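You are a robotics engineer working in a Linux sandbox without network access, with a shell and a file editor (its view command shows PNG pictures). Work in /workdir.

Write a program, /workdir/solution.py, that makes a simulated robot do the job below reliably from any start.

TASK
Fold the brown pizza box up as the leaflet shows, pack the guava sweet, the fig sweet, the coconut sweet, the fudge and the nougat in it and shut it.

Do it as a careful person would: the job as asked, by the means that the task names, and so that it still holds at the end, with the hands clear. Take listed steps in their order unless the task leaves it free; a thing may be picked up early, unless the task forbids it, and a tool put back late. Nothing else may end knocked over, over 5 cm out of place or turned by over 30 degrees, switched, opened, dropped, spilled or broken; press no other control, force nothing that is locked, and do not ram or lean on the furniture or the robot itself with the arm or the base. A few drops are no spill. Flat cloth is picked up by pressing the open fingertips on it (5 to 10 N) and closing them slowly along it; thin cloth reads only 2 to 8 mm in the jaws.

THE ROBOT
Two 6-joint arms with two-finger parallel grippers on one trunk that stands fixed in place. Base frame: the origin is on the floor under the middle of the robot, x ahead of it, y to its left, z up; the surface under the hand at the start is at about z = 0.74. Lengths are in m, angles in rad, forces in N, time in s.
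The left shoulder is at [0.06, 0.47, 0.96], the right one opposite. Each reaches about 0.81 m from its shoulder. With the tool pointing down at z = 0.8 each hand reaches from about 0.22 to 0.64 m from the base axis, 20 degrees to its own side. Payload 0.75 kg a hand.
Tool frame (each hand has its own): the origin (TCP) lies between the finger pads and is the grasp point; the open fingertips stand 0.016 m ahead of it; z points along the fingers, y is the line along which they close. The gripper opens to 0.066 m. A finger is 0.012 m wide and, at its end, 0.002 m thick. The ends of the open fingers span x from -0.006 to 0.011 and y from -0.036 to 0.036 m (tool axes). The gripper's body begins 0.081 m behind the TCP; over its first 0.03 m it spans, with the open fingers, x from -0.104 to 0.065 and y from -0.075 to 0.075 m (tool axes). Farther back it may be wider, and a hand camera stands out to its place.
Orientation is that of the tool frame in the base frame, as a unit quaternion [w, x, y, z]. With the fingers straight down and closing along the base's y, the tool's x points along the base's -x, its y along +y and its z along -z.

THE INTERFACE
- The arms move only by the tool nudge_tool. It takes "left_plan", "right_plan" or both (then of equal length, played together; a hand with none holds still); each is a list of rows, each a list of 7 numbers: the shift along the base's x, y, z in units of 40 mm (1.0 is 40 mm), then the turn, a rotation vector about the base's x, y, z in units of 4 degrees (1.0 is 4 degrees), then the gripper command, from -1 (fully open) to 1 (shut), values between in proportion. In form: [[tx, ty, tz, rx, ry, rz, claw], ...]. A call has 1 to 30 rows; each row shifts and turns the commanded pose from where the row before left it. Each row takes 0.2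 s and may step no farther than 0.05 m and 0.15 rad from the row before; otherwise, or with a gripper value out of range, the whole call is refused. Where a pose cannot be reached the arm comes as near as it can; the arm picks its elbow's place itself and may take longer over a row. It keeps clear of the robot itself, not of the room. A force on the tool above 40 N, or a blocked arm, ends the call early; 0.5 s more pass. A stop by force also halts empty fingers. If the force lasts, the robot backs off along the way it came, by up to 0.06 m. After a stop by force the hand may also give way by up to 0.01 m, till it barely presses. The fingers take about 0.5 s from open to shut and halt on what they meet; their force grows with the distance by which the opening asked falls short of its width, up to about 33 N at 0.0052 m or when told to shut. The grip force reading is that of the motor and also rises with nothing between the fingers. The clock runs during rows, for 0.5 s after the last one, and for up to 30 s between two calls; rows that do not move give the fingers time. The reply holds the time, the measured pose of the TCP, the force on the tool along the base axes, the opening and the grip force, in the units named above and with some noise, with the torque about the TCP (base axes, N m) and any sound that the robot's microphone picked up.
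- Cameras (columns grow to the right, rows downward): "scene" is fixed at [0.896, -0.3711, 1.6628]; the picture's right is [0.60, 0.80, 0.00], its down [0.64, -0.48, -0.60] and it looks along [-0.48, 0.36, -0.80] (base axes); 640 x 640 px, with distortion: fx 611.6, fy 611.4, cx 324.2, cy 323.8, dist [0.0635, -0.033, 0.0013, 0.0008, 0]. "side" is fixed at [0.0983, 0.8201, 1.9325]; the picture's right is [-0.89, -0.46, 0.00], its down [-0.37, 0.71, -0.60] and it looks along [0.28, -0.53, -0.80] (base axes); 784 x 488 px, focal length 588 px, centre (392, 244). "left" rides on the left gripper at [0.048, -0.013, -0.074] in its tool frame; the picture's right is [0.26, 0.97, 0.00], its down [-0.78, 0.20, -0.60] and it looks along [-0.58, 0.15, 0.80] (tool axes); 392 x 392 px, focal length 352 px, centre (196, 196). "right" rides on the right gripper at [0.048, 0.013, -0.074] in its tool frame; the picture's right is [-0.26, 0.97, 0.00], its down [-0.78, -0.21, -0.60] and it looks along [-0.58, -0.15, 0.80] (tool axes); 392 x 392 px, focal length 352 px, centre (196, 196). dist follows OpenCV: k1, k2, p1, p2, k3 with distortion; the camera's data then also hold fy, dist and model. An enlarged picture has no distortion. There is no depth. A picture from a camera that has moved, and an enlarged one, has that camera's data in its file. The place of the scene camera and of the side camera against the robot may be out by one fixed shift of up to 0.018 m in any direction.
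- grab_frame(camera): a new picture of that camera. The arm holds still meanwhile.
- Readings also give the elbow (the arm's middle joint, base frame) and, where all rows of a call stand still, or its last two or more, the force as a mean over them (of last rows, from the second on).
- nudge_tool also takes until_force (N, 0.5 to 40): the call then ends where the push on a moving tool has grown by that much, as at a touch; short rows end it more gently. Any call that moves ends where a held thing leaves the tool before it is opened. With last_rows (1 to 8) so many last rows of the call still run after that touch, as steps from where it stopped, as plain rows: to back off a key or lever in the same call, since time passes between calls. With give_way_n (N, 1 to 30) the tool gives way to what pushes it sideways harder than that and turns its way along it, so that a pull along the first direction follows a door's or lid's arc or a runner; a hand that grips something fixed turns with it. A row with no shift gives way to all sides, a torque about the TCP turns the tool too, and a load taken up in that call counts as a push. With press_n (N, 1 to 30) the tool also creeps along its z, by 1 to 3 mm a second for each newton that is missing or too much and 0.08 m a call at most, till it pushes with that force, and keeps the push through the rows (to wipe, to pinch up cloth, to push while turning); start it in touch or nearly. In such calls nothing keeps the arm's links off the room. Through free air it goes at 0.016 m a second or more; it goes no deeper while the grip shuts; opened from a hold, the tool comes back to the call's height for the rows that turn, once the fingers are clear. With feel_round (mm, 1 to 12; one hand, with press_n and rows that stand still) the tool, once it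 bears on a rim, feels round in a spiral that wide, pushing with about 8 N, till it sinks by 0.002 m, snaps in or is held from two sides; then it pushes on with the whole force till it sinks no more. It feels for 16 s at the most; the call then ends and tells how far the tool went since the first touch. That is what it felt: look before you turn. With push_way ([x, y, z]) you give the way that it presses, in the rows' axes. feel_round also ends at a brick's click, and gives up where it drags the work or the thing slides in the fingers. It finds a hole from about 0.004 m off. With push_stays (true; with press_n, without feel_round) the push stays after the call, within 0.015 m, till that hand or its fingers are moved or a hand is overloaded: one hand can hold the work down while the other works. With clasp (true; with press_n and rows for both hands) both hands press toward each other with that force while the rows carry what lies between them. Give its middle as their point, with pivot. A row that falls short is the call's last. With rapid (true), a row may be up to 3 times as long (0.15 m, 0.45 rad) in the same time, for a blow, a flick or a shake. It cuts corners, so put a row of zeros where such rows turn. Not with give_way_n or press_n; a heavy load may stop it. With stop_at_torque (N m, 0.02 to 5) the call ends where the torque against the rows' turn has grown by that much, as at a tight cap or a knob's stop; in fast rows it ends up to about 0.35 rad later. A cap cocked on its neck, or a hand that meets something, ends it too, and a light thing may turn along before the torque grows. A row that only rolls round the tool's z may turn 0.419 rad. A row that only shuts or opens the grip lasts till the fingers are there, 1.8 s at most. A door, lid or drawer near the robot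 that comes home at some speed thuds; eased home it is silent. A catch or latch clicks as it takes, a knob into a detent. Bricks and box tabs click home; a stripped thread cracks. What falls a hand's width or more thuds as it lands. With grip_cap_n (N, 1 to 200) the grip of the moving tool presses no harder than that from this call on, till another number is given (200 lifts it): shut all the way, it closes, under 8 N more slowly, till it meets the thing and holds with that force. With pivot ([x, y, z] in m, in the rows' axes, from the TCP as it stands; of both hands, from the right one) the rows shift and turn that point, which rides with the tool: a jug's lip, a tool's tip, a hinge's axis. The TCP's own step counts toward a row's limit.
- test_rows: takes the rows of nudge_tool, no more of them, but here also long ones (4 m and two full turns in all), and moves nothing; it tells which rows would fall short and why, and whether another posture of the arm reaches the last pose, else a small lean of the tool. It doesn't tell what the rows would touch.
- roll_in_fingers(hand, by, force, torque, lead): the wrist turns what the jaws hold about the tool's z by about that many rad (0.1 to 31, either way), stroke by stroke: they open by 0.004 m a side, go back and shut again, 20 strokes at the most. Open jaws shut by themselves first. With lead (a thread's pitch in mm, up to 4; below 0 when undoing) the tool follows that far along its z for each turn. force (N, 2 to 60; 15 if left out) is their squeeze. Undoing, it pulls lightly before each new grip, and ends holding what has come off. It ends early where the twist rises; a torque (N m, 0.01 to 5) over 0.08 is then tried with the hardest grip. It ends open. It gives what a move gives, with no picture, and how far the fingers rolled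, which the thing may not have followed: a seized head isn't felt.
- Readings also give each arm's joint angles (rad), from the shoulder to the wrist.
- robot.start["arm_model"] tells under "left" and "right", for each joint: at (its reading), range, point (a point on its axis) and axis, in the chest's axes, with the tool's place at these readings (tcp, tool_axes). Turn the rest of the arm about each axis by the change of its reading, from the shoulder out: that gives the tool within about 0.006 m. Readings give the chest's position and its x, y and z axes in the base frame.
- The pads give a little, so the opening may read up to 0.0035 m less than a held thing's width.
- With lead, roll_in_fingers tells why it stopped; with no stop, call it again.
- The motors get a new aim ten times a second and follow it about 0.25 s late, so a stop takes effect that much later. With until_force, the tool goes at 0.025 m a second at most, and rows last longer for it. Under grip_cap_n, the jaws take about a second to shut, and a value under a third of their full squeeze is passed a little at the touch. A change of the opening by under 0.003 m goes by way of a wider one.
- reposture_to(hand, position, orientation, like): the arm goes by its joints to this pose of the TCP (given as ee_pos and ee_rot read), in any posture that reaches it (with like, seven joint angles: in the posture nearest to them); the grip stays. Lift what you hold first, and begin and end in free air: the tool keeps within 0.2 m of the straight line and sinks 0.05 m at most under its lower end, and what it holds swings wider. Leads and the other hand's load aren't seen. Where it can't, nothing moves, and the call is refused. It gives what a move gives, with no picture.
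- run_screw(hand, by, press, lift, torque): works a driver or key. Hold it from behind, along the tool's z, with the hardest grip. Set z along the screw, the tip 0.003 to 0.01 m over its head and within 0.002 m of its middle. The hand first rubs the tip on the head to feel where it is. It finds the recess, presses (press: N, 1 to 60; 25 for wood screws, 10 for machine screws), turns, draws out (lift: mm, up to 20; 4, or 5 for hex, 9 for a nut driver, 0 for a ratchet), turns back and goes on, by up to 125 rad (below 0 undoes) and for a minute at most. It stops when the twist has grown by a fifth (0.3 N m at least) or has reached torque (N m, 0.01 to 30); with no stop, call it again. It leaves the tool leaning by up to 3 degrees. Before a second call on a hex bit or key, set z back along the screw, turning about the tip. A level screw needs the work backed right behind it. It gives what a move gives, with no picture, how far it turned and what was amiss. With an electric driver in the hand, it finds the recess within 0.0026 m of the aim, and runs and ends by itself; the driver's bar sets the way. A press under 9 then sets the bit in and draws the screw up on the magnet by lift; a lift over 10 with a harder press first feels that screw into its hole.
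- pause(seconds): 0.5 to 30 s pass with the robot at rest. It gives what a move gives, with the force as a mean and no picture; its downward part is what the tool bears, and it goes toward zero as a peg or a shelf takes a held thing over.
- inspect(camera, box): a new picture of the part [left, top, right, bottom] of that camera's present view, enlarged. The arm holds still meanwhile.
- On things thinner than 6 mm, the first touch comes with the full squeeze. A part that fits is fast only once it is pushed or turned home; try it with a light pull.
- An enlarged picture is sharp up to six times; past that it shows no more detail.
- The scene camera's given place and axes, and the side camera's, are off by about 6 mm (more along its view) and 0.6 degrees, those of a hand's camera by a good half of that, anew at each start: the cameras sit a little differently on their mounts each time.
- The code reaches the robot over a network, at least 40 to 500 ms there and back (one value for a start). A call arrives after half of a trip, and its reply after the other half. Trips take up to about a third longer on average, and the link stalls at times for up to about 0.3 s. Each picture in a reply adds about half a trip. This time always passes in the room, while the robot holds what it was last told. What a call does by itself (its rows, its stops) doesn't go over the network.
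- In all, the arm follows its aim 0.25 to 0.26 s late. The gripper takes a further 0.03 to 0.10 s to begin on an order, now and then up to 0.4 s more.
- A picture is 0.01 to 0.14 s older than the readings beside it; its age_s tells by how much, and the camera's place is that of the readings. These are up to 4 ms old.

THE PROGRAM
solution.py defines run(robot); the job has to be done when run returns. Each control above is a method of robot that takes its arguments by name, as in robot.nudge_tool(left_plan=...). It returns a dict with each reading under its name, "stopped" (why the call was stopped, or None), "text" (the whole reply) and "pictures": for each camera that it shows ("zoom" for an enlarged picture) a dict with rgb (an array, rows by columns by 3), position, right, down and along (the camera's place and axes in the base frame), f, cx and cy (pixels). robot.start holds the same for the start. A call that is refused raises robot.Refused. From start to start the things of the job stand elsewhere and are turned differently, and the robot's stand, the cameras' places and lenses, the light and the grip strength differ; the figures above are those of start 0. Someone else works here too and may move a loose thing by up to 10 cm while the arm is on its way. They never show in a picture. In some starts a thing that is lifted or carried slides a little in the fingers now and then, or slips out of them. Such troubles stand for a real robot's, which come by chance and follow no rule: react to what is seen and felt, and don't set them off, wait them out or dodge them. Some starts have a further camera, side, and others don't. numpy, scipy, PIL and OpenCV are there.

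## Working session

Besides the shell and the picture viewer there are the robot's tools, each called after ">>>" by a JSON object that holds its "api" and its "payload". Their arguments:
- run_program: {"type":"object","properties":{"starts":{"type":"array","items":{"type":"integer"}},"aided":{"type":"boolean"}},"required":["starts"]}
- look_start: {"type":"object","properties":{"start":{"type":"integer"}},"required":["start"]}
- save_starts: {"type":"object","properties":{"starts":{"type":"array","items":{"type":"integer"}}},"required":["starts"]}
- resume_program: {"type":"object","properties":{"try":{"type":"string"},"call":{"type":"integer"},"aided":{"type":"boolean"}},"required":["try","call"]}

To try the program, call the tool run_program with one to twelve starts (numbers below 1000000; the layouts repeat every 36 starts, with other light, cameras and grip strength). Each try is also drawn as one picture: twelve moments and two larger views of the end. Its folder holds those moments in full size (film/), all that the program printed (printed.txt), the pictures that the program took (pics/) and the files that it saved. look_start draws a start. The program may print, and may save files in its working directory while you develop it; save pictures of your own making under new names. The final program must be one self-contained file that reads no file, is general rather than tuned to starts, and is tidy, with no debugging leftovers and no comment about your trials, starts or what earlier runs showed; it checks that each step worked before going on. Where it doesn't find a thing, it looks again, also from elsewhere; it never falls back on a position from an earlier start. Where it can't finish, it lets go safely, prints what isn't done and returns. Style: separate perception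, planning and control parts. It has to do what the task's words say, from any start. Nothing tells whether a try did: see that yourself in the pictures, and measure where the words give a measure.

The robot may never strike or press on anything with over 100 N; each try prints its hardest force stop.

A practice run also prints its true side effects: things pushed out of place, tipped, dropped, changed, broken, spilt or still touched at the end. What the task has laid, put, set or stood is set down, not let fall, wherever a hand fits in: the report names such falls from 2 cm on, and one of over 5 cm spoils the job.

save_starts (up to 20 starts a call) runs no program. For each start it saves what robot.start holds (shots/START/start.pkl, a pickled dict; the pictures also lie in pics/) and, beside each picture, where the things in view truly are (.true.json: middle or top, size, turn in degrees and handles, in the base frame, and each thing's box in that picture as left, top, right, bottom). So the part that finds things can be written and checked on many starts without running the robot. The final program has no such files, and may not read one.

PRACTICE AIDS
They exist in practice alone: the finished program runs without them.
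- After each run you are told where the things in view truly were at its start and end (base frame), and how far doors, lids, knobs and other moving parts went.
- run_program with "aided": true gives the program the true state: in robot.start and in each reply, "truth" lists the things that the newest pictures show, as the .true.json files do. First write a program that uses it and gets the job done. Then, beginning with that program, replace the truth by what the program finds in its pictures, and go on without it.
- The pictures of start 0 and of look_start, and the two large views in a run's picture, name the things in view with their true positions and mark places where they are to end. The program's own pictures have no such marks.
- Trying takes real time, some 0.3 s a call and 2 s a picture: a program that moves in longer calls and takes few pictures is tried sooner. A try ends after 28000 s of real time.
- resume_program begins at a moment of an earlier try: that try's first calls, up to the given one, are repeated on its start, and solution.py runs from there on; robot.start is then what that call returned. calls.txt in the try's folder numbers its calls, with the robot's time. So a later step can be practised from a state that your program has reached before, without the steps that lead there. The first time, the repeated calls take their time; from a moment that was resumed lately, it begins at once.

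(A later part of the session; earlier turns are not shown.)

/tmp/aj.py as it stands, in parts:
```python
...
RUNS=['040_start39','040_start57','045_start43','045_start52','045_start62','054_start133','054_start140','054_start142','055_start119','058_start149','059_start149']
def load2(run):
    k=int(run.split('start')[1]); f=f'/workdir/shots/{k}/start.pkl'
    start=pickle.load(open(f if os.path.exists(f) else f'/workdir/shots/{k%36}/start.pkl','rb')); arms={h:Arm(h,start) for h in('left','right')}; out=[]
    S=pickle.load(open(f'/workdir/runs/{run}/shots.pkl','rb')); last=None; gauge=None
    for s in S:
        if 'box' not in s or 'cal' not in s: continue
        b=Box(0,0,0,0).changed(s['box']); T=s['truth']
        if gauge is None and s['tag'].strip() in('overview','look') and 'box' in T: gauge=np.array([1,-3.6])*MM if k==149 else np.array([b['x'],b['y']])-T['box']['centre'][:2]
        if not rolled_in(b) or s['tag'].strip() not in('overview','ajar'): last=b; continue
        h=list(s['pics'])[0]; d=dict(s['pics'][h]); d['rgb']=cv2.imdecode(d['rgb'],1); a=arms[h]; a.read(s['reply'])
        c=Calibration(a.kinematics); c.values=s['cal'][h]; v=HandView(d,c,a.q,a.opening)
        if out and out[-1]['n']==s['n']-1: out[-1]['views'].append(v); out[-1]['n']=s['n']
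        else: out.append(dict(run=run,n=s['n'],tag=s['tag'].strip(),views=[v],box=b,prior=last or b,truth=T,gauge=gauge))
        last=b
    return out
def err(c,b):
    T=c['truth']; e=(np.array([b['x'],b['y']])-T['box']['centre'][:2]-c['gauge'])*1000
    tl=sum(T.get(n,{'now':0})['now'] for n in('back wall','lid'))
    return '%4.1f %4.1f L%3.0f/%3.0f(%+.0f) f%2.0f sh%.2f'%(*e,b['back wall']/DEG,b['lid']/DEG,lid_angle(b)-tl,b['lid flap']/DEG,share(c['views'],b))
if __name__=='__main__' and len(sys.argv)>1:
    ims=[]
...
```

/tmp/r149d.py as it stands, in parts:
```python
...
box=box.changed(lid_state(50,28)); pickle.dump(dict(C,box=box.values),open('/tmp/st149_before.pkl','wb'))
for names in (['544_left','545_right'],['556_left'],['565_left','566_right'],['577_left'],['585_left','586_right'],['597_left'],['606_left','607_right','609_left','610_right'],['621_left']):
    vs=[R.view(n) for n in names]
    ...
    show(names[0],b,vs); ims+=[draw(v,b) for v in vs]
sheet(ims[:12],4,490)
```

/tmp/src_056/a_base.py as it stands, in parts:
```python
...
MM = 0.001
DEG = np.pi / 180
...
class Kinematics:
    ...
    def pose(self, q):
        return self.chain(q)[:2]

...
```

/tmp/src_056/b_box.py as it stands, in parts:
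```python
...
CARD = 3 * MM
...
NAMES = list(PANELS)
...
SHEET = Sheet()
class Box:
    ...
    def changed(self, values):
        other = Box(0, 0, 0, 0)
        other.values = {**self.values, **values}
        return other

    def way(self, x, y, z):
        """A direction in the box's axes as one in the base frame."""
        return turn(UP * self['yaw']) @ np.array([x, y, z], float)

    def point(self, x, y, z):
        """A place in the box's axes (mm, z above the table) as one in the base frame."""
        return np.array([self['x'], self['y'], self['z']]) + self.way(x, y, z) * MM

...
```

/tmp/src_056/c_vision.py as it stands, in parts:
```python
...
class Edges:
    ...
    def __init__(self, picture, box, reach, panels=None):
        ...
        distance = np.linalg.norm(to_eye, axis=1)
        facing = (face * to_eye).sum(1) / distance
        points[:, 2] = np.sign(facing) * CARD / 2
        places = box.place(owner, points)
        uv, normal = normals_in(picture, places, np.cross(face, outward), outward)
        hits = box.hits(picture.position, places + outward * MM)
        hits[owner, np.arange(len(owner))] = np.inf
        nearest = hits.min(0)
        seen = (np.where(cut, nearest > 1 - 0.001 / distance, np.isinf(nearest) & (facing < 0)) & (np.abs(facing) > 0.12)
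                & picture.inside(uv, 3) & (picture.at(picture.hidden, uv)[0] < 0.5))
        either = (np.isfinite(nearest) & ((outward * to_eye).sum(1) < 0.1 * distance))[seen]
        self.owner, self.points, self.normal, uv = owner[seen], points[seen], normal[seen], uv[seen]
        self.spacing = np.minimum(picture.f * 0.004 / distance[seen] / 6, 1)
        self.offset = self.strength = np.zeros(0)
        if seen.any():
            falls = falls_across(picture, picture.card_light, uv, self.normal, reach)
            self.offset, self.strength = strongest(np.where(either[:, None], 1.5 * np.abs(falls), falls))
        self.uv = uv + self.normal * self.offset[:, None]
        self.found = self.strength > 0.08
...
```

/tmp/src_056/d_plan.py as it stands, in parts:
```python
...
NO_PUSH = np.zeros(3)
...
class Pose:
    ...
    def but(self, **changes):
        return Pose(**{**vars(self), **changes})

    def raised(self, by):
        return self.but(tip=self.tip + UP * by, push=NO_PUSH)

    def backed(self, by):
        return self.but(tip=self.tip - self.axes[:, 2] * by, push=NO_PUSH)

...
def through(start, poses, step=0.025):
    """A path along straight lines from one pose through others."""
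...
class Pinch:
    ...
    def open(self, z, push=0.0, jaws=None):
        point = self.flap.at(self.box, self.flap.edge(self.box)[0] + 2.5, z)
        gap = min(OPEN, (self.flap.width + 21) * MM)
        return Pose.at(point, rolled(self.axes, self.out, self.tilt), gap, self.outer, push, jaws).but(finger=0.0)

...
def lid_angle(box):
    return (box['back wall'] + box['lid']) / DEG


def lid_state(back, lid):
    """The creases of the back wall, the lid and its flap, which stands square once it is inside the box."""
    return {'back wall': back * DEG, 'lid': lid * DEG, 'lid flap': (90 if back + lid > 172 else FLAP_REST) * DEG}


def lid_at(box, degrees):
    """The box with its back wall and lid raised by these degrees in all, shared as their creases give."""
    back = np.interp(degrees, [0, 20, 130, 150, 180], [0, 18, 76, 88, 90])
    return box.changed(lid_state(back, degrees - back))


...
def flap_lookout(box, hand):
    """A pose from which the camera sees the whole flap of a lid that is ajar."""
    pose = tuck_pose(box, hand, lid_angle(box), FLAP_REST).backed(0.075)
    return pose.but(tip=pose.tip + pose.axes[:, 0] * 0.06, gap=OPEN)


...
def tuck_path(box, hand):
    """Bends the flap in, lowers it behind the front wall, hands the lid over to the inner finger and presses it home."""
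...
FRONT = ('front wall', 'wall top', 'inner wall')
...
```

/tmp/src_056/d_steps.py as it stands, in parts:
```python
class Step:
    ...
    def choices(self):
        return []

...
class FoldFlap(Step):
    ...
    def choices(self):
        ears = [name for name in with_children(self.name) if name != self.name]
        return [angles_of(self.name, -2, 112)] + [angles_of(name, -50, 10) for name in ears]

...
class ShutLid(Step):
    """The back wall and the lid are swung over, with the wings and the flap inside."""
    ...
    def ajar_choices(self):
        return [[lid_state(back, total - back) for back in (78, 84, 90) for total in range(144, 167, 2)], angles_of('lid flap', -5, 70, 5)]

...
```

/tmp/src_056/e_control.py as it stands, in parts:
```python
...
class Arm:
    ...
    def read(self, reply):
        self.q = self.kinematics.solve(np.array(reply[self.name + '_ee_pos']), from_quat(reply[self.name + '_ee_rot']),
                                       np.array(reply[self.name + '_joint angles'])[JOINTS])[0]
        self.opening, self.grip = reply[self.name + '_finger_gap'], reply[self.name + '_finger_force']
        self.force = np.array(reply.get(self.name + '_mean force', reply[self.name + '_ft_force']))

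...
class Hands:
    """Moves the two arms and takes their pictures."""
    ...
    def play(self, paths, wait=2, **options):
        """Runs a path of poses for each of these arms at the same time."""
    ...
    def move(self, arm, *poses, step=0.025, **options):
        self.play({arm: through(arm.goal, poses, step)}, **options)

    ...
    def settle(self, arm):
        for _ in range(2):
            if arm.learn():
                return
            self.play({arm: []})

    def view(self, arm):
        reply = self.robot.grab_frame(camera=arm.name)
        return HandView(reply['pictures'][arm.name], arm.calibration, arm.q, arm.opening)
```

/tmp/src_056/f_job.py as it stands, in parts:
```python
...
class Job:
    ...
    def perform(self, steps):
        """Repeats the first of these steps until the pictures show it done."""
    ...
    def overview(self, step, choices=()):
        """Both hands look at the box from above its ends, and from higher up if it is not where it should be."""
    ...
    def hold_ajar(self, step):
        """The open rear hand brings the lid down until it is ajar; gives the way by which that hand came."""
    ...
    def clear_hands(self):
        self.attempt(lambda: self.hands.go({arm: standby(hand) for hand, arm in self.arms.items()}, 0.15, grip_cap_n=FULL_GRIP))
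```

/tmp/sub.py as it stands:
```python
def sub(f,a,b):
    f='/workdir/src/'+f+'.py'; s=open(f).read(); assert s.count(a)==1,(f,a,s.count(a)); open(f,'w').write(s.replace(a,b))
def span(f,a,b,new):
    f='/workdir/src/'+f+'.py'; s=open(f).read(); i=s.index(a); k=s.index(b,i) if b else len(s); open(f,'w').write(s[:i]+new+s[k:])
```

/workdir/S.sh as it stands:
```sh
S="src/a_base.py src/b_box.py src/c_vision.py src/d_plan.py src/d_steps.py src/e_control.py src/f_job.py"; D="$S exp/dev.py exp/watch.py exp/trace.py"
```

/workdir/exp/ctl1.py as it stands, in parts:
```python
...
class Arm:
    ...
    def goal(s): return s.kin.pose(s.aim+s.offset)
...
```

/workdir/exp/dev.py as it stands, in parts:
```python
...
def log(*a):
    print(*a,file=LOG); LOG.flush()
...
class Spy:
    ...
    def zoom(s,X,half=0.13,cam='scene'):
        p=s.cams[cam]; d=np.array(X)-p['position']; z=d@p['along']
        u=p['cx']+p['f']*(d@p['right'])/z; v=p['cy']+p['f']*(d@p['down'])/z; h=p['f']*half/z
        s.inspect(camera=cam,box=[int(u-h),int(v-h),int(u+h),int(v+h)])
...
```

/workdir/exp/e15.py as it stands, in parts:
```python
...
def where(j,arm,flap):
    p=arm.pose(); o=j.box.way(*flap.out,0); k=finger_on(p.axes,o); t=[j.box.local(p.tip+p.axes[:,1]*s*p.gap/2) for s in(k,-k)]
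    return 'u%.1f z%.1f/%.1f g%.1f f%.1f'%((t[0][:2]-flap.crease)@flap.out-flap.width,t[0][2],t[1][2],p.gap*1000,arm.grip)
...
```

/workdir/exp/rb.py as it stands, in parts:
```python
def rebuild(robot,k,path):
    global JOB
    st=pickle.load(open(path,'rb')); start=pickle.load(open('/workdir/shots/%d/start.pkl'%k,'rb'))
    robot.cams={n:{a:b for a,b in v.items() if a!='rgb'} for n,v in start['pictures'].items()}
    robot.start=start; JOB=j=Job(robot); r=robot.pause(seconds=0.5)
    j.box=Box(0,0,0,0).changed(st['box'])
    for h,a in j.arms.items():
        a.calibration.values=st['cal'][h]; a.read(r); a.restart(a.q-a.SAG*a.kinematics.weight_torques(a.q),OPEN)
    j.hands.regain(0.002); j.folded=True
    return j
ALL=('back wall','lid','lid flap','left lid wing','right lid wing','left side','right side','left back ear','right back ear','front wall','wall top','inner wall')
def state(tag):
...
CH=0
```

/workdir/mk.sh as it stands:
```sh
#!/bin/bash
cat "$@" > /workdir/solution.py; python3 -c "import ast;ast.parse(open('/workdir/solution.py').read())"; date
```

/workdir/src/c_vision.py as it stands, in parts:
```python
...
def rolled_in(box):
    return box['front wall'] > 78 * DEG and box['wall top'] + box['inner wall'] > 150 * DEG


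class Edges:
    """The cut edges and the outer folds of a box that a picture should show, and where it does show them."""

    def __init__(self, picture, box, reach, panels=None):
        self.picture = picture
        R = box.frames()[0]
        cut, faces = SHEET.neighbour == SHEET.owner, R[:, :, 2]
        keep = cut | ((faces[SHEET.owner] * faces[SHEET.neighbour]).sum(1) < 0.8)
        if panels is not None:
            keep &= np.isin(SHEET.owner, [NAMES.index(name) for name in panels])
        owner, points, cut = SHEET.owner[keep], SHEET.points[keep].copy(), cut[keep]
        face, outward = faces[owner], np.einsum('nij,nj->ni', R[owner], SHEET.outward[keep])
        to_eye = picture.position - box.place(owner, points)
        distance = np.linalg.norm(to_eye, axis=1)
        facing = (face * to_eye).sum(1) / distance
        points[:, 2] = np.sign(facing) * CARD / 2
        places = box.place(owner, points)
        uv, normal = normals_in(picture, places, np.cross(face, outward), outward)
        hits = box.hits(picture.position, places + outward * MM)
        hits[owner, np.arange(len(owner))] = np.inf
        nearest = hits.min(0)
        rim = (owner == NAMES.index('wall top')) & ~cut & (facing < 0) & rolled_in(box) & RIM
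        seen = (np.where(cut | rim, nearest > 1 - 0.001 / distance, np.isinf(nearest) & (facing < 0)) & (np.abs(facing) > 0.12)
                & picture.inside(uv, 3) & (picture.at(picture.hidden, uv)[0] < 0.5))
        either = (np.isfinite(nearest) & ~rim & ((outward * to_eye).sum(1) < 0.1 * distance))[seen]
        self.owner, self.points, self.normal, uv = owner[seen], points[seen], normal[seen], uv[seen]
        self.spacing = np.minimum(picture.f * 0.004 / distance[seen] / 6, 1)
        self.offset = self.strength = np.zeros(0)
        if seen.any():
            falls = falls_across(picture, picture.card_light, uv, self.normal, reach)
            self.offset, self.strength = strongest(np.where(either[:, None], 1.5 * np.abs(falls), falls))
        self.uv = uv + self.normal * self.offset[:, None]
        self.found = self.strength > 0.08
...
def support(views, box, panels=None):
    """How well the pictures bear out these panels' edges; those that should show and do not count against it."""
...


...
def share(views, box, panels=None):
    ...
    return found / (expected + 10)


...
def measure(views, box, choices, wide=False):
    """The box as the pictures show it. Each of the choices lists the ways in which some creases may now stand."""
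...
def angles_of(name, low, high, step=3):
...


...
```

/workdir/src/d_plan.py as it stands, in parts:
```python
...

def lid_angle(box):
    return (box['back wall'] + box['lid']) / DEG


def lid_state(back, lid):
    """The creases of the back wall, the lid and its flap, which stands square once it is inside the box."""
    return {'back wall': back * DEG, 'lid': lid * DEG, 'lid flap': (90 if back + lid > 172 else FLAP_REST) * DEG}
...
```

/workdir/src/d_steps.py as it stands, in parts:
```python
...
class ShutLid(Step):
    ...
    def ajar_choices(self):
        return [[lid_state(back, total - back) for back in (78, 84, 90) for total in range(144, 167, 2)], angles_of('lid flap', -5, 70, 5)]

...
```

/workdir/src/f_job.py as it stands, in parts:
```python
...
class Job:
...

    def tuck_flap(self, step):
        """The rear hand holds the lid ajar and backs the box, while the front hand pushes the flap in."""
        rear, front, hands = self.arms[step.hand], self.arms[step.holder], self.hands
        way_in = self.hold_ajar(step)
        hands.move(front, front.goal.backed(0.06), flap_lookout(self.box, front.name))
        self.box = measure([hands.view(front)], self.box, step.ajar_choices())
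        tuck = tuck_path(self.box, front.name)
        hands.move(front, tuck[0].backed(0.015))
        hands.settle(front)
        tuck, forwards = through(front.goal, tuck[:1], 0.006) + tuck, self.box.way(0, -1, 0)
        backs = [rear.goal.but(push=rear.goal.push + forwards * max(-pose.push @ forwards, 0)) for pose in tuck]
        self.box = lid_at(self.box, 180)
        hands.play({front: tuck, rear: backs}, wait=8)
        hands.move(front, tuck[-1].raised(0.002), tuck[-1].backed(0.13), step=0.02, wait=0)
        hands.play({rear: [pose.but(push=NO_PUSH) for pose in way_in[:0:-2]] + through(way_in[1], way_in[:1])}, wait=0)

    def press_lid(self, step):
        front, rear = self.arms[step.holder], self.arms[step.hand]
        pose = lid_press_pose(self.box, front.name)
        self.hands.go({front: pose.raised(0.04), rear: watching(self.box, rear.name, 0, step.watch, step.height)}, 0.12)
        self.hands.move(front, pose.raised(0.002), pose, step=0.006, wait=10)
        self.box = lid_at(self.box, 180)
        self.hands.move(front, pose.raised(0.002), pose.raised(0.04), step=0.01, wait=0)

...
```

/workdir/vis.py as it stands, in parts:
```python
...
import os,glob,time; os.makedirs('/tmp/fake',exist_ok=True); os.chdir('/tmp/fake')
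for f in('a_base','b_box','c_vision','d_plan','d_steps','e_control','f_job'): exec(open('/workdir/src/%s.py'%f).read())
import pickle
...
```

View /workdir/v/a.png

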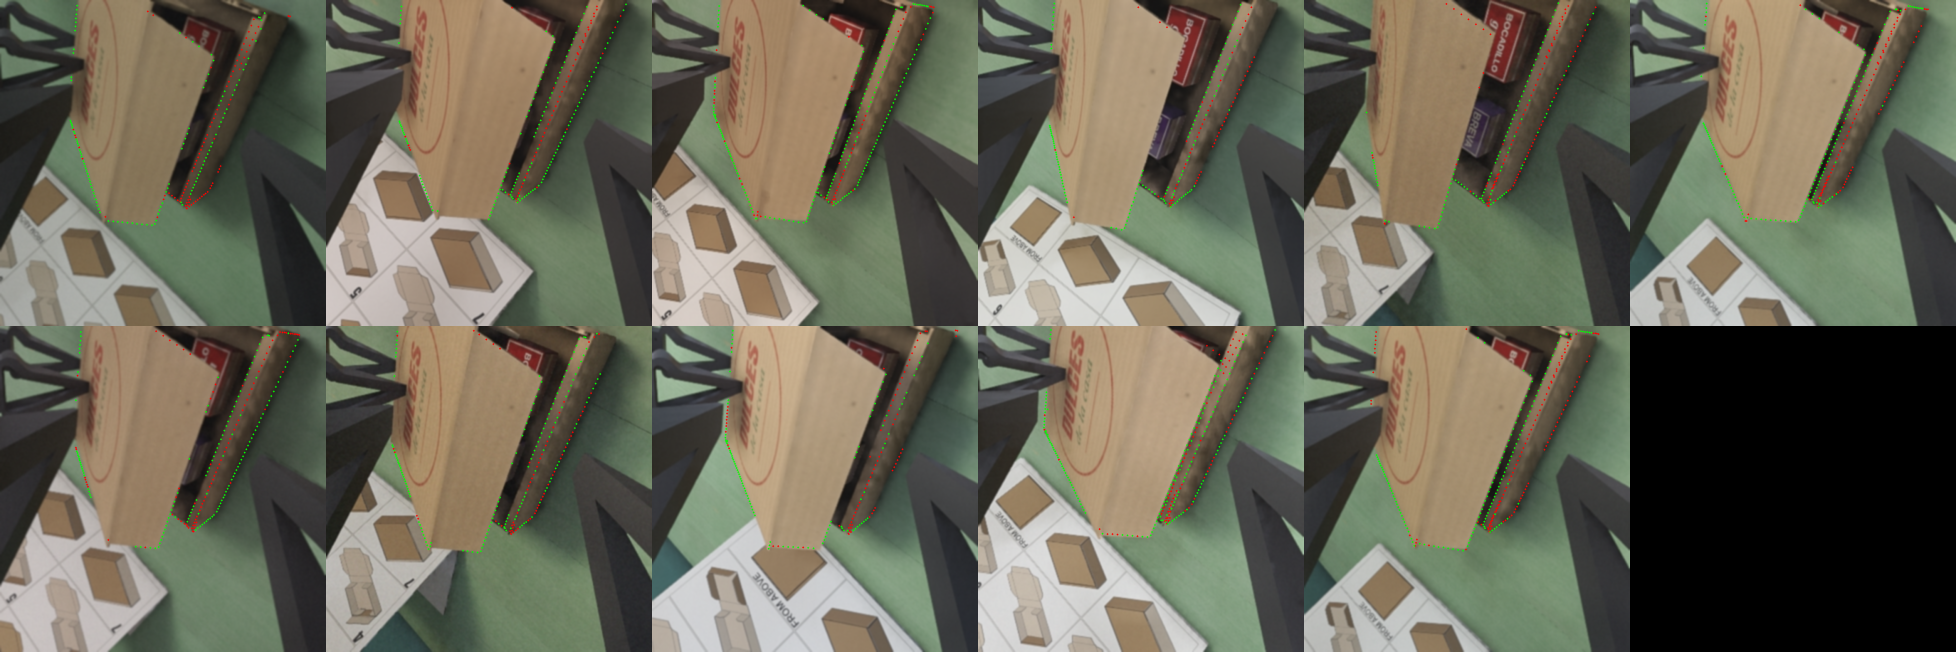

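```bash
cd /workdir; cat > /tmp/rim.py <<'EOF'
import sys
exec(open('/tmp/aj.py').read().split("if __name__")[0])
W=NAMES.index('wall top'); ims=[]
for run in RUNS[:9]:
    for c in load2(run):
        T=c['truth']
        b=c['box'].changed(dict(zip('xy',np.array(T['box']['centre'][:2])+c['gauge'])))
        if c['tag']=='overview' and lid_angle(b)<5 and b['lid flap']<0.3: continue
        out=[]
        for v in c['views']:
            e=Edges(v,c['box'],6,['wall top']); mm=np.linalg.norm(v.position-c['box'].point(0,-93,50))/v.f/MM
            for nm,m in(('out',e.points[:,1]>-0.146),('in',e.points[:,1]<-0.150)):
                if m.sum()>8: out.append('%s %s %d/%d %+.1fmm s%.2f'%(v.hand[0] if hasattr(v,'hand') else '',nm,(e.found&m).sum(),m.sum(),np.median(e.offset[m&e.found])*mm if (m&e.found).any() else 0,np.median(e.strength[m])))
        print(run,c['tag'][:2],'L%3.0f'%lid_angle(b),[round(b[n]/DEG) for n in FRONT],' | '.join(out))
EOF
python3 /tmp/rim.py
```

```text
040_start39 ov L  0 [89, 85, 95]  out 22/30 +0.6mm s0.39 |  in 13/43 +1.5mm s0.02 |  out 27/28 +0.6mm s0.31 |  in 1/31 +5.4mm s0.00
040_start39 ov L  0 [89, 85, 95]  out 4/39 +2.9mm s0.40 |  in 25/27 -0.5mm s0.41 |  out 27/28 +1.9mm s0.30 |  in 1/31 +5.4mm s0.01
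040_start39 ov L 19 [89, 85, 95]  out 7/9 -0.5mm s0.38 |  in 26/44 +3.3mm s0.45 |  out 44/44 +0.2mm s0.31 |  in 0/44 +0.0mm s0.04
040_start39 ov L 70 [89, 85, 95]  out 5/35 +1.4mm s0.38 |  in 32/33 +1.1mm s0.40
040_start39 aj L156 [89, 85, 95]  out 0/43 +0.0mm s0.00 |  in 8/20 +0.1mm s0.30
040_start39 ov L178 [89, 85, 95]  in 2/44 +3.6mm s0.03 |  out 41/44 -0.1mm s0.28
040_start57 ov L  0 [89, 84, 94]  out 37/41 +2.1mm s0.34 |  in 11/42 -0.8mm s0.02
040_start57 ov L  0 [89, 84, 94]  out 33/39 +2.2mm s0.32 |  in 11/40 -0.8mm s0.03
040_start57 ov L  0 [89, 84, 94]  out 34/40 +2.2mm s0.31 |  in 24/24 -0.7mm s0.38
040_start57 ov L 17 [89, 84, 94]  out 41/44 +2.5mm s0.34 |  in 26/27 -0.7mm s0.34 |  out 44/44 +0.2mm s0.29 |  in 42/44 +3.6mm s0.12
040_start57 ov L 69 [89, 84, 94]  out 16/43 +5.2mm s0.00 |  in 18/19 -3.3mm s0.33
040_start57 ov L 72 [89, 84, 94]  out 26/44 +3.6mm s0.31 |  in 22/23 -1.9mm s0.33
040_start57 aj L153 [89, 84, 94]  out 15/44 +1.6mm s0.06 |  in 34/38 +0.3mm s0.44
040_start57 ov L180 [89, 84, 94]  out 36/44 +2.1mm s0.34 |  in 5/44 -0.2mm s0.05 |  out 42/44 +0.3mm s0.28 |  in 38/44 +3.5mm s0.29
045_start43 ov L  0 [90, 85, 94]  out 34/43 +2.7mm s0.37 |  in 20/44 -1.5mm s0.05 |  out 27/27 -0.2mm s0.37 |  in 3/31 +3.1mm s0.11
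045_start43 ov L  0 [90, 85, 94]  out 7/44 +3.2mm s0.00 |  in 21/44 -2.2mm s0.07 |  out 29/32 +0.1mm s0.34 |  in 0/36 +0.0mm s0.10
045_start43 ov L  0 [90, 85, 94]  out 0/43 +0.0mm s0.00 |  in 12/22 -3.5mm s0.20 |  out 27/27 +1.5mm s0.34 |  in 3/31 +1.4mm s0.16
045_start43 ov L 16 [90, 85, 94]  out 40/44 +3.3mm s0.41 |  in 24/27 -1.5mm s0.46 |  out 44/44 -0.1mm s0.39 |  in 1/44 +2.4mm s0.18
045_start43 ov L 70 [90, 85, 94]  out 30/44 +4.0mm s0.37 |  in 29/31 -2.2mm s0.46
045_start43 aj L154 [90, 85, 94]  out 24/44 +2.2mm s0.09 |  in 32/33 -0.6mm s0.41
045_start43 ov L178 [90, 85, 94]  out 34/44 +3.2mm s0.37 |  in 11/44 -2.1mm s0.07 |  out 42/44 +0.0mm s0.36
045_start52 ov L  0 [89, 85, 94]  out 35/39 +1.0mm s0.45 |  in 15/41 +0.2mm s0.05 |  out 22/24 +0.7mm s0.27 |  in 3/27 +2.8mm s0.05
045_start52 ov L  0 [89, 85, 94]  out 34/41 +1.8mm s0.45 |  in 14/42 -0.7mm s0.03 |  out 31/31 +0.4mm s0.29 |  in 3/35 +3.0mm s0.03
045_start52 ov L  0 [89, 85, 94]  out 33/40 +1.9mm s0.45 |  in 29/29 -0.6mm s0.50 |  out 19/19 +1.1mm s0.28 |  in 4/23 +2.6mm s0.06
045_start52 ov L 15 [89, 85, 94]  out 43/44 +1.2mm s0.50 |  in 32/35 +0.3mm s0.45 |  out 43/44 +0.2mm s0.30 |  in 22/44 +3.3mm s0.08
045_start52 ov L 69 [89, 85, 94]  out 43/44 +2.2mm s0.48 |  in 31/31 -0.5mm s0.45
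045_start52 aj L154 [89, 85, 94]  out 31/44 +0.8mm s0.11 |  in 29/31 +0.8mm s0.45
045_start52 ov L178 [89, 85, 94]  out 42/44 +1.4mm s0.49 |  in 7/44 -0.8mm s0.05 |  out 42/44 +0.2mm s0.28
045_start62 ov L  0 [89, 85, 94]  out 28/38 +2.0mm s0.24 |  in 16/39 -0.7mm s0.06 |  out 17/19 +0.8mm s0.21 |  in 2/22 +3.2mm s0.16
045_start62 ov L  0 [89, 85, 94]  out 29/39 +1.8mm s0.26 |  in 17/40 -0.8mm s0.05 |  out 22/23 +0.7mm s0.22 |  in 3/26 +2.9mm s0.16
045_start62 ov L  0 [89, 85, 94]  out 37/37 +1.6mm s0.28 |  in 24/25 -0.3mm s0.61 |  out 16/16 +1.0mm s0.22 |  in 2/20 +3.1mm s0.20
045_start62 ov L 17 [89, 85, 94]  out 41/44 +1.4mm s0.31 |  in 28/30 +0.1mm s0.59 |  out 42/44 +1.2mm s0.26 |  in 8/44 +2.0mm s0.23
045_start62 ov L 70 [89, 85, 94]  out 43/44 +2.6mm s0.32 |  in 20/22 -1.1mm s0.62
045_start62 aj L155 [89, 85, 94]  out 21/44 +1.5mm s0.07 |  in 41/42 +0.1mm s0.66
045_start62 ov L194 [89, 85, 94]  out 44/44 +2.0mm s0.32 |  in 16/44 -1.3mm s0.07 |  out 42/44 +1.6mm s0.25 |  in 10/44 +1.9mm s0.46
054_start133 ov L  0 [89, 84, 94]  out 38/40 +2.0mm s0.44 |  in 14/42 -0.9mm s0.02 |  out 13/15 +2.1mm s0.32 |  in 3/18 +1.1mm s0.07
054_start133 ov L  0 [89, 84, 94]  out 6/42 +3.5mm s0.00 |  in 12/43 -2.2mm s0.02 |  out 21/21 +2.4mm s0.31 |  in 3/24 +0.6mm s0.07
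054_start133 ov L  0 [89, 84, 94]  out 39/41 +2.3mm s0.45 |  in 26/29 -0.9mm s0.45 |  in 2/10 +0.4mm s0.14
054_start133 ov L  0 [89, 84, 94]  out 37/41 +3.6mm s0.46 |  in 28/28 -2.2mm s0.47 |  out 9/11 +3.3mm s0.31 |  in 5/15 +0.3mm s0.10
054_start133 ov L  0 [89, 84, 94]  out 11/41 +3.2mm s0.00 |  in 26/29 -2.0mm s0.39 |  in 5/11 +0.1mm s0.13
054_start133 ov L 16 [89, 84, 94]  out 44/44 +1.2mm s0.47 |  in 30/31 +0.3mm s0.42 |  out 43/44 +0.3mm s0.32 |  in 20/44 +2.6mm s0.12
054_start133 ov L 70 [89, 84, 94]  out 38/44 +4.1mm s0.45 |  in 17/19 -2.3mm s0.32
054_start133 aj L155 [89, 84, 94]  out 17/39 +0.2mm s0.07 |  in 9/19 +1.6mm s0.37
054_start133 ov L178 [89, 84, 94]  out 36/42 +0.1mm s0.46 |  in 2/44 +1.3mm s0.05 |  out 43/44 -0.6mm s0.32
054_start140 ov L  0 [89, 85, 94]  out 43/43 +0.8mm s0.33 |  in 21/44 +0.1mm s0.06 |  out 20/22 +1.0mm s0.34 |  in 0/26 +0.0mm s0.09
054_start140 ov L  0 [89, 85, 94]  out 35/42 +1.2mm s0.30 |  in 20/44 -0.1mm s0.05 |  out 15/17 +0.7mm s0.33 |  in 0/20 +0.0mm s0.08
054_start140 ov L  0 [89, 85, 94]  out 33/42 +3.2mm s0.34 |  in 18/43 -2.2mm s0.06 |  out 11/19 +2.7mm s0.29 |  in 0/22 +0.0mm s0.07
054_start140 ov L  0 [89, 85, 94]  out 41/41 +1.5mm s0.36 |  in 29/31 -0.2mm s0.50 |  out 11/11 +1.5mm s0.34 |  in 0/15 +0.0mm s0.11
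054_start140 ov L 20 [89, 85, 94]  out 44/44 -0.8mm s0.38 |  in 31/36 +2.1mm s0.54 |  out 42/44 +0.3mm s0.35 |  in 0/44 +0.0mm s0.14
054_start140 ov L 70 [89, 85, 94]  out 41/44 +4.5mm s0.36 |  in 36/38 -2.5mm s0.65
054_start140 aj L150 [89, 85, 94]  out 32/44 +0.6mm s0.15 |  in 30/33 +1.0mm s0.46
054_start140 ov L178 [89, 85, 94]  out 39/44 -2.4mm s0.38 |  in 16/44 +3.5mm s0.07 |  out 40/44 -0.7mm s0.33
054_start142 ov L  0 [90, 85, 94]  out 33/41 +2.6mm s0.32 |  in 19/42 -0.7mm s0.06 |  out 25/25 -0.0mm s0.26 |  in 1/28 +3.1mm s0.08
054_start142 ov L  0 [90, 85, 94]  out 35/43 +2.7mm s0.34 |  in 19/44 -0.9mm s0.04 |  out 25/25 +0.1mm s0.25 |  in 1/29 +6.9mm s0.09
054_start142 ov L  0 [90, 85, 94]  out 38/41 +2.9mm s0.35 |  in 23/24 -0.9mm s0.49 |  out 28/28 +0.6mm s0.23 |  in 0/32 +0.0mm s0.14
054_start142 ov L 17 [90, 85, 94]  out 44/44 +3.3mm s0.36 |  in 23/24 -1.3mm s0.48 |  out 44/44 -0.2mm s0.29 |  in 0/44 +0.0mm s0.18
054_start142 ov L 70 [90, 85, 94]  out 39/44 +3.0mm s0.38 |  in 24/24 -1.0mm s0.46
054_start142 aj L158 [90, 85, 94]  out 38/43 +1.9mm s0.18
054_start142 ov L196 [90, 85, 94]  out 44/44 +3.4mm s0.37 |  in 17/44 -2.0mm s0.07 |  out 44/44 +0.1mm s0.28 |  in 0/44 +0.0mm s0.40
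055_start119 ov L  0 [90, 89, 89]  out 28/43 +3.6mm s0.33 |  in 17/44 -2.0mm s0.04 |  out 14/14 +0.4mm s0.35 |  in 4/19 +2.2mm s0.06
055_start119 ov L  0 [90, 89, 89]  out 24/41 +2.4mm s0.31 |  in 30/30 -0.7mm s0.54 |  in 2/11 +2.5mm s0.10
055_start119 ov L 17 [90, 89, 89]  out 40/44 +3.0mm s0.36 |  in 31/31 -0.9mm s0.47 |  out 44/44 +0.2mm s0.36 |  in 15/44 +2.3mm s0.13
055_start119 ov L 66 [90, 89, 89]  out 39/44 +2.6mm s0.38 |  in 29/30 -0.4mm s0.49
055_start119 aj L149 [90, 89, 89]  out 31/44 +2.0mm s0.12 |  in 38/39 +0.0mm s0.48
055_start119 ov L178 [90, 89, 89]  out 40/44 +2.2mm s0.39 |  in 8/44 -1.1mm s0.06 |  out 41/44 +0.4mm s0.35
```

```bash
cd /workdir; cp /tmp/src_056/c_vision.py src/c_vision.py; python3 - <<'EOF'
exec(open('/tmp/sub.py').read())
sub('d_plan','''def lid_angle(box):
    return (box['back wall'] + box['lid']) / DEG


''','')
s=open('/workdir/src/b_box.py').read().rstrip('\n')+'''


def lid_angle(box):
    return (box['back wall'] + box['lid']) / DEG
'''
open('/workdir/src/b_box.py','w').write(s)
sub('c_vision','''    """The cut edges and the outer folds of a box that a picture should show, and where it does show them."""
''','''    """The cut edges and the outer folds of a box that a picture should show, and where it does show them.

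    With the lid up, few of them run across the box, so the bright rim of the front wall counts too."""
''')
sub('c_vision','''        points[:, 2] = np.sign(facing) * CARD / 2
''','''        rim = (owner == NAMES.index('wall top')) & ~cut & (lid_angle(box) > 45)
        points[rim] += SHEET.outward[keep][rim] * CARD / 4
        points[:, 2] = np.sign(facing) * CARD / 2
''')
sub('c_vision','''seen = (np.where(cut, nearest''','''seen = (np.where(cut | rim, nearest''')
sub('c_vision','''either = (np.isfinite(nearest) & (''','''either = (np.isfinite(nearest) & ~rim & (''')
sub('d_steps','''for back in (78, 84, 90) for total in range(144, 167, 2)], angles_of('lid flap', -5, 70, 5)]''','''for back in (84, 90) for total in range(144, 167, 2)], angles_of('lid flap', 50, 80, 5)]''')
span('f_job','''    def tuck_flap(self, step):''','''    def press_lid''','''    def push_flap_in(self, front, rear):
        """The front hand pushes the flap in and the lid down, while the rear hand backs the box."""
        tuck = tuck_path(self.box, front.name)
        self.hands.move(front, tuck[0].backed(0.015))
        self.hands.settle(front)
        tuck, forwards = through(front.goal, tuck[:1], 0.006) + tuck, self.box.way(0, -1, 0)
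        backs = [rear.goal.but(push=rear.goal.push + forwards * max(-pose.push @ forwards, 0)) for pose in tuck]
        self.box = lid_at(self.box, 180)
        self.hands.play({front: tuck, rear: backs}, wait=8)
        self.hands.move(front, tuck[-1].raised(0.002), tuck[-1].backed(0.13), step=0.02, wait=0)

    def tuck_flap(self, step):
        """The rear hand holds the lid ajar, and the front hand tucks the flap in once it has seen just where that is."""
        rear, front, hands = self.arms[step.hand], self.arms[step.holder], self.hands
        upright, way_in = self.box, self.hold_ajar(step)
        hands.move(front, front.goal.backed(0.06), flap_lookout(self.box, front.name))
        views = [hands.view(front)]
        self.box = measure(views, self.box, step.ajar_choices())
        if share(views, self.box) > 0.3:
            self.push_flap_in(front, rear)
        else:
            self.box = upright
        hands.play({rear: [pose.but(push=NO_PUSH) for pose in way_in[:0:-2]] + through(way_in[1], way_in[:1])}, wait=0)

''')
EOF
cat > /tmp/aj2.py <<'EOF'
import sys
exec(open('/tmp/aj.py').read().split("if __name__")[0].replace("def load2","def rolled_in(b): return b['front wall']>1.3 and b['inner wall']>1.2\ndef load2"))
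def measured(vs,box,ch):
    b=measure(vs,box,ch)
    if share(vs,b)<0.55: b=max(b,measure(vs,box,ch,wide=True),key=lambda e:support(vs,e))
    return b
for run in RUNS[:10][int(sys.argv[1])::2]:
    for c in load2(run):
        L=lid_angle(c['box'])
        if L<8: continue
        st=ShutLid(c['box'])
        if c['tag']=='ajar': b=measure(c['views'],lid_at(c['prior'],156),st.ajar_choices())
        else: b=measured(c['views'],lid_at(c['prior'],18) if L<40 else c['prior'].changed(lid_state(50,28)) if L<120 else lid_at(c['prior'],180),st.choices())
        print(run,c['tag'][:2],len(c['views']),'old',err(c,c['box']),'| new',err(c,b),flush=True)
EOF
export OMP_NUM_THREADS=1 OPENBLAS_NUM_THREADS=1; (python3 /tmp/aj2.py 0 > /tmp/o0 2>&1 & python3 /tmp/aj2.py 1 > /tmp/o1 2>&1; wait); cat /tmp/o0 /tmp/o1
```

```text
040_start39 ov 2 old  2.5  1.6 L 10/  9(+20) f58 sh0.45 | new  2.5  1.6 L 10/  9(+20) f58 sh0.46
040_start39 ov 2 old  1.2 -1.4 L 45/ 25(+42) f58 sh0.55 | new  1.0 -1.8 L 49/ 19(+40) f58 sh0.60
040_start39 aj 1 old  1.7 -4.9 L 90/ 66(+3) f45 sh0.28 | new  0.9  0.8 L 92/ 62(+0) f59 sh0.61
040_start39 ov 2 old -3.4  0.9 L 86/ 92(-4) f90 sh0.48 | new -3.4  0.4 L 86/ 91(-4) f90 sh0.49
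045_start43 ov 2 old  1.1 -2.0 L 16/  0(+17) f58 sh0.68 | new  1.2 -2.1 L 16/  1(+18) f58 sh0.71
045_start43 ov 2 old  1.7 -2.4 L 45/ 25(+41) f58 sh0.44 | new  1.2  1.3 L 45/ 25(+41) f58 sh0.55
045_start43 aj 1 old  0.5 -1.3 L 91/ 63(+0) f58 sh0.73 | new -0.3 -0.2 L 90/ 64(-0) f55 sh0.67
045_start43 ov 2 old -3.8 -1.3 L 91/ 87(-4) f90 sh0.54 | new -3.9  1.7 L 87/ 92(-4) f90 sh0.62
045_start62 ov 2 old  0.5 -1.4 L 17/  1(+19) f57 sh0.63 | new  0.5 -1.3 L 17/  1(+19) f57 sh0.62
045_start62 ov 2 old  0.3 -2.9 L 50/ 20(+41) f59 sh0.52 | new -0.3 -0.8 L 46/ 25(+42) f58 sh0.51
045_start62 aj 1 old -1.4 -0.7 L 92/ 64(+0) f55 sh0.78 | new -1.6 -0.2 L 91/ 65(+0) f55 sh0.75
045_start62 ov 2 old -0.2 -1.6 L 90/105(+12) f90 sh0.57 | new -0.6 -0.1 L 88/105(+11) f90 sh0.57
054_start140 ov 2 old  1.0  1.6 L  5/ 15(+21) f58 sh0.46 | new  1.0  1.3 L  5/ 15(+21) f58 sh0.46
054_start140 ov 2 old  2.0 -4.1 L 50/ 20(+42) f58 sh0.33 | new  0.5 -0.2 L 50/ 20(+41) f58 sh0.55
054_start140 aj 1 old -0.8 -0.1 L 91/ 60(+0) f55 sh0.66 | new -0.7 -0.2 L 91/ 60(+0) f55 sh0.68
054_start140 ov 2 old -4.6  4.4 L 86/ 92(-4) f90 sh0.54 | new -4.1  1.1 L 87/ 91(-4) f90 sh0.62
055_start119 ov 2 old  2.8 -2.4 L 16/  1(+18) f58 sh0.64 | new  2.8 -2.4 L 16/  1(+18) f58 sh0.64
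055_start119 ov 2 old  3.4 -2.5 L 51/ 15(+39) f58 sh0.47 | new  3.3 -0.5 L 50/ 15(+38) f58 sh0.49
055_start119 aj 1 old  1.7 -1.4 L 90/ 60(+0) f55 sh0.56 | new  1.4 -0.7 L 90/ 60(+0) f58 sh0.59
055_start119 ov 2 old -2.4 -1.9 L 91/ 87(-4) f90 sh0.53 | new -2.6  0.3 L 87/ 91(-4) f90 sh0.59
040_start57 ov 2 old -0.9  0.4 L 15/  2(+18) f58 sh0.63 | new -0.9  0.4 L 16/  1(+18) f59 sh0.63
040_start57 ov 2 old -0.0 -2.8 L 54/ 15(+41) f58 sh0.42 | new -0.7  2.3 L 45/ 25(+42) f58 sh0.52
040_start57 ov 2 old -0.4 -1.9 L 56/ 16(+41) f58 sh0.50 | new -0.4  0.8 L 55/ 16(+41) f58 sh0.55
040_start57 aj 1 old -0.7  0.2 L 90/ 62(+0) f58 sh0.61 | new -2.1  0.6 L 90/ 62(+0) f58 sh0.64
040_start57 ov 2 old -3.1  0.6 L 90/ 90(-2) f90 sh0.57 | new -2.7  1.7 L 90/ 91(-2) f90 sh0.57
045_start52 ov 2 old  1.2 -1.5 L 15/ -0(+16) f58 sh0.59 | new  1.2 -1.4 L 15/ -0(+16) f58 sh0.60
045_start52 ov 2 old  1.5 -2.7 L 45/ 24(+41) f58 sh0.63 | new  0.6 -0.9 L 40/ 30(+43) f58 sh0.63
045_start52 aj 1 old -0.1 -0.9 L 90/ 64(+0) f55 sh0.68 | new  0.2 -1.0 L 90/ 64(+0) f55 sh0.67
045_start52 ov 2 old -4.1 -1.9 L 91/ 88(-4) f90 sh0.59 | new -4.1 -0.6 L 87/ 91(-4) f90 sh0.62
054_start133 ov 2 old  2.1  0.7 L 15/  0(+17) f58 sh0.56 | new  2.1  0.7 L 15/  0(+17) f58 sh0.56
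054_start133 ov 2 old  0.8 -3.1 L 45/ 25(+41) f58 sh0.37 | new  0.4  1.1 L 45/ 25(+41) f58 sh0.50
054_start133 aj 1 old -0.9  1.9 L 91/ 64(+0) f60 sh0.57 | new -0.4  1.5 L 91/ 64(+0) f60 sh0.57
054_start133 ov 2 old -3.7  1.4 L 86/ 91(-4) f90 sh0.60 | new -3.7  1.1 L 87/ 91(-4) f90 sh0.60
054_start142 ov 2 old -0.5  1.1 L 15/  1(+18) f58 sh0.69 | new -0.7  1.2 L  5/ 14(+20) f57 sh0.66
054_start142 ov 2 old -1.8  1.4 L 45/ 25(+42) f59 sh0.66 | new -2.0  3.6 L 44/ 25(+41) f58 sh0.65
054_start142 aj 1 old -2.5  1.9 L 91/ 68(+0) f55 sh0.67 | new -5.4  2.6 L 91/ 67(-0) f55 sh0.72
054_start142 ov 2 old  0.0  0.6 L 91/104(+13) f91 sh0.49 | new -0.6  2.5 L 90/104(+12) f91 sh0.51
058_start149 ov 2 old -1.1 -5.7 L 56/ 16(+42) f58 sh0.41 | new -1.2  2.4 L 46/ 26(+43) f58 sh0.48
058_start149 aj 1 old -2.7 -5.4 L 91/ 68(+3) f40 sh0.37 | new -4.2  1.9 L 91/ 65(+0) f58 sh0.54
058_start149 ov 2 old -4.2 -5.4 L 91/ 86(-5) f90 sh0.38 | new -5.2  3.9 L 87/ 91(-4) f90 sh0.63
```

```bash
cd /workdir; export OMP_NUM_THREADS=1 OPENBLAS_NUM_THREADS=1; sed -i "s/,\['621_left'\]):/,['621_left'],['628_left','629_right'],['645_left'],['654_left','655_right']):/; s/^sheet(ims\[:12\],4,490)/sheet(ims[6:],6,326)/" /tmp/r149d.py; (python3 /tmp/r149d.py > /tmp/o149 2>&1 &) ; sed -i 's/^TRIALS=.*/TRIALS=[(old,0,0,-3),(old,0,0,-6),(old,4,0,0),(old,0,4,0),(old,4,3,-2),(old,0,0,3),(old,0,8,0),(old,0,0,-9),(old,8,0,0)]/' exp/e31.py; . ./S.sh; ./mk.sh $D exp/rb.py exp/e31.py
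```

```text
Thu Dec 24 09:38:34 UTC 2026
```

>>> {"api": "resume_program", "payload": {"try": "056_start149", "call": 493, "aided": true}}

```text
start 149: the program ran to its end; ended at 1081 s after 20 calls; force stops 0; side effects: none; picture: runs/061_start149/film.png
truly, at the start (base frame, m): brown pizza box middle [0.42, 0.145, 0.741], turned 171.0 degrees; guava sweet middle [0.487, 0.506, 0.753], turned 39.0 degrees; brown pizza box inside top [0.42, 0.143, 0.743], turned 171.0 degrees; fig sweet middle [0.573, 0.326, 0.754], turned 175.0 degrees; coconut sweet middle [0.626, 0.254, 0.751], turned -77.0 degrees; fudge middle [0.572, -0.115, 0.752], turned -159.0 degrees; nougat middle [0.431, -0.278, 0.752], turned -150.0 degrees; brown pizza box inner wall middle [0.447, 0.318, 0.741], turned to 0.0 degrees (shut 90.0, open 0.0); brown pizza box lid middle [0.385, -0.089, 0.741], turned to 0.0 degrees (shut 90.0, open 0.0); brown pizza box wall top middle [0.443, 0.292, 0.741], turned to -0.0 degrees (shut 90.0, open 0.0); brown pizza box right lid wing middle [0.28, -0.076, 0.741], turned to 0.0 degrees (shut 90.0, open 0.0); brown pizza box front wall middle [0.438, 0.265, 0.741], turned to -0.0 degrees (shut 90.0, open 0.0); brown pizza box back wall middle [0.402, 0.026, 0.741], turned to -0.0 degrees (shut 90.0, open 0.0); brown pizza box right back ear middle [0.288, 0.043, 0.741], turned to 0.0 degrees (shut 90.0, open 0.0); brown pizza box left front ear middle [0.553, 0.249, 0.741], turned to -0.0 degrees (shut 90.0, open 0.0); brown pizza box lid flap middle [0.369, -0.198, 0.741], turned to 0.0 degrees (shut 90.0, open 0.0)
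truly, at the end (base frame, m): brown pizza box middle [0.374, 0.019, 0.741], turned -178.0 degrees; guava sweet middle [0.33, 0.061, 0.756], turned 1.0 degrees; brown pizza box inside top [0.374, 0.017, 0.743], turned -178.0 degrees; fig sweet middle [0.413, 0.062, 0.757], turned -178.0 degrees; coconut sweet middle [0.377, 0.014, 0.754], turned 1.0 degrees; fudge middle [0.419, -0.033, 0.755], turned -178.0 degrees; nougat middle [0.332, -0.038, 0.755], turned -178.0 degrees; brown pizza box back wall middle [0.377, -0.079, 0.766], turned to 86.6 degrees (shut 90.0, open 0.0); brown pizza box lid middle [0.374, 0.01, 0.804], turned to 84.4 degrees (shut 90.0, open 0.0); brown pizza box left back ear middle [0.441, -0.072, 0.765], turned to 89.4 degrees (shut 90.0, open 0.0); brown pizza box right back ear middle [0.312, -0.076, 0.765], turned to 89.4 degrees (shut 90.0, open 0.0); brown pizza box left lid wing middle [0.457, 0.019, 0.786], turned to 100.5 degrees (shut 90.0, open 0.0); brown pizza box right lid wing middle [0.29, 0.014, 0.786], turned to 101.2 degrees (shut 90.0, open 0.0); brown pizza box left side middle [0.465, 0.022, 0.766], turned to 90.2 degrees (shut 90.0, open 0.0); brown pizza box right side middle [0.282, 0.016, 0.766], turned to 90.1 degrees (shut 90.0, open 0.0); brown pizza box lid flap middle [0.371, 0.103, 0.799], turned to 90.7 degrees (shut 90.0, open 0.0)
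truly, parts that move: brown pizza box inner wall turns from 90 (shut) to 0 (open) degrees: 0 at the start, 0 to 91.4 on the way, 91.4 at the end; brown pizza box lid turns from 90 (shut) to 0 (open) degrees: 0 at the start, 0 to 84.4 on the way, 84.4 at the end; brown pizza box wall top turns from 90 (shut) to 0 (open) degrees: -0 at the start, -0 to 87.7 on the way, 87.7 at the end; brown pizza box right lid wing turns from 90 (shut) to 0 (open) degrees: 0 at the start, 0 to 101.6 on the way, 101.2 at the end; brown pizza box front wall turns from 90 (shut) to 0 (open) degrees: -0 at the start, -0 to 89.4 on the way, 89.4 at the end; brown pizza box back wall turns from 90 (shut) to 0 (open) degrees: -0 at the start, -0 to 90.5 on the way, 86.6 at the end; brown pizza box right back ear turns from 90 (shut) to 0 (open) degrees: 0 at the start, 0 to 90 on the way, 89.4 at the end; brown pizza box left front ear turns from 90 (shut) to 0 (open) degrees: -0 at the start, -0 to -0 on the way, -0 at the end
```

```bash
cd /workdir; cat $(ls -d runs/* | tail -1)/log.txt | cut -c1-230; cat /tmp/o149
```

```text
  LID hold_ #13 t1062 90/64/57/101/102 lid@ [ 9. 90.] at 374,16,-179 err 0,-3,-1 fl58
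TRIAL 20 tuck_path dy 0 dz 0 dl -3 bw 90 from 90/64/57 -> 88/84/92 moved [0. 0.] [-53.7  75. ] [-112.4   53.5] after 87/84/91 [0.374, 0.019, 0.741]
stuck
front 402.8 37.4 178.7 {'front wall': 90, 'wall top': 85, 'inner wall': 94} sh 0.72
packed 372.2 15.7 181.6 {'back wall': 0, 'lid': 0, 'lid flap': 58} sh 0.60
lifted 374.1 18.1 181.1 {'back wall': 15, 'lid': 0, 'lid flap': 58} sh 0.64
544_left 374.0 19.0 181.3 {'back wall': 50, 'lid': 20, 'lid flap': 58} sh 0.57
556_left 370.9 14.9 181.2 {'back wall': 91, 'lid': 64, 'lid flap': 58} sh 0.63
565_left 373.3 25.1 181.1 {'back wall': 46, 'lid': 55, 'lid flap': 58} sh 0.73
577_left 372.0 12.3 180.9 {'back wall': 89, 'lid': 59, 'lid flap': 59} sh 0.57
585_left 380.8 25.3 180.9 {'back wall': 55, 'lid': 45, 'lid flap': 58} sh 0.68
597_left 385.8 16.6 182.5 {'back wall': 84, 'lid': 69, 'lid flap': 70} sh 0.60
606_left 387.4 23.4 181.9 {'back wall': 51, 'lid': 51, 'lid flap': 58} sh 0.69
621_left 387.1 17.7 183.0 {'back wall': 84, 'lid': 73, 'lid flap': 66} sh 0.53
628_left 391.0 28.8 182.9 {'back wall': 55, 'lid': 45, 'lid flap': 58} sh 0.61
645_left 391.8 28.5 182.9 {'back wall': 90, 'lid': 76, 'lid flap': 80} sh 0.11
654_left 396.7 66.4 182.1 {'back wall': 46, 'lid': 56, 'lid flap': 58} sh 0.71
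```

```bash
cd /workdir; cp /tmp/st149_before.pkl exp/; cat > exp/e32.py <<'EOF'
Hands.send=_send; Hands.play=_play
COUNT=[0,0]
_share=share
def share(views,box,panels=None):
    import sys
    s=_share(views,box,panels)
    if sys._getframe(1).f_code.co_name=='tuck_flap':
        COUNT[0]+=1; log('   ajar share %.2f'%s)
        if COUNT[0]==1: return 0.0
    return s
_tp=tuck_path
def tuck_path(box,hand):
    COUNT[1]+=1
    if COUNT[1]==1: box=box.changed({'lid':box['lid']+8*DEG,'y':box['y']-0.005})
    return _tp(box,hand)
@guarded
def main(robot):
    global OFFSET
    OFFSET=np.array([0.001,-0.0036])
    j=rebuild(robot,149,'/workdir/exp/st149_before.pkl'); step=ShutLid(j.box)
    SPY.zoom(j.box.point(0,20,50),0.25); j.overview(step,step.choices())
    try: j.perform([step])
    except Unfinished as e: log(e)
    j.clear_hands()
EOF
. ./S.sh; ./mk.sh $D exp/rb.py exp/e32.py
```

```text
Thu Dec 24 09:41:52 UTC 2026
```

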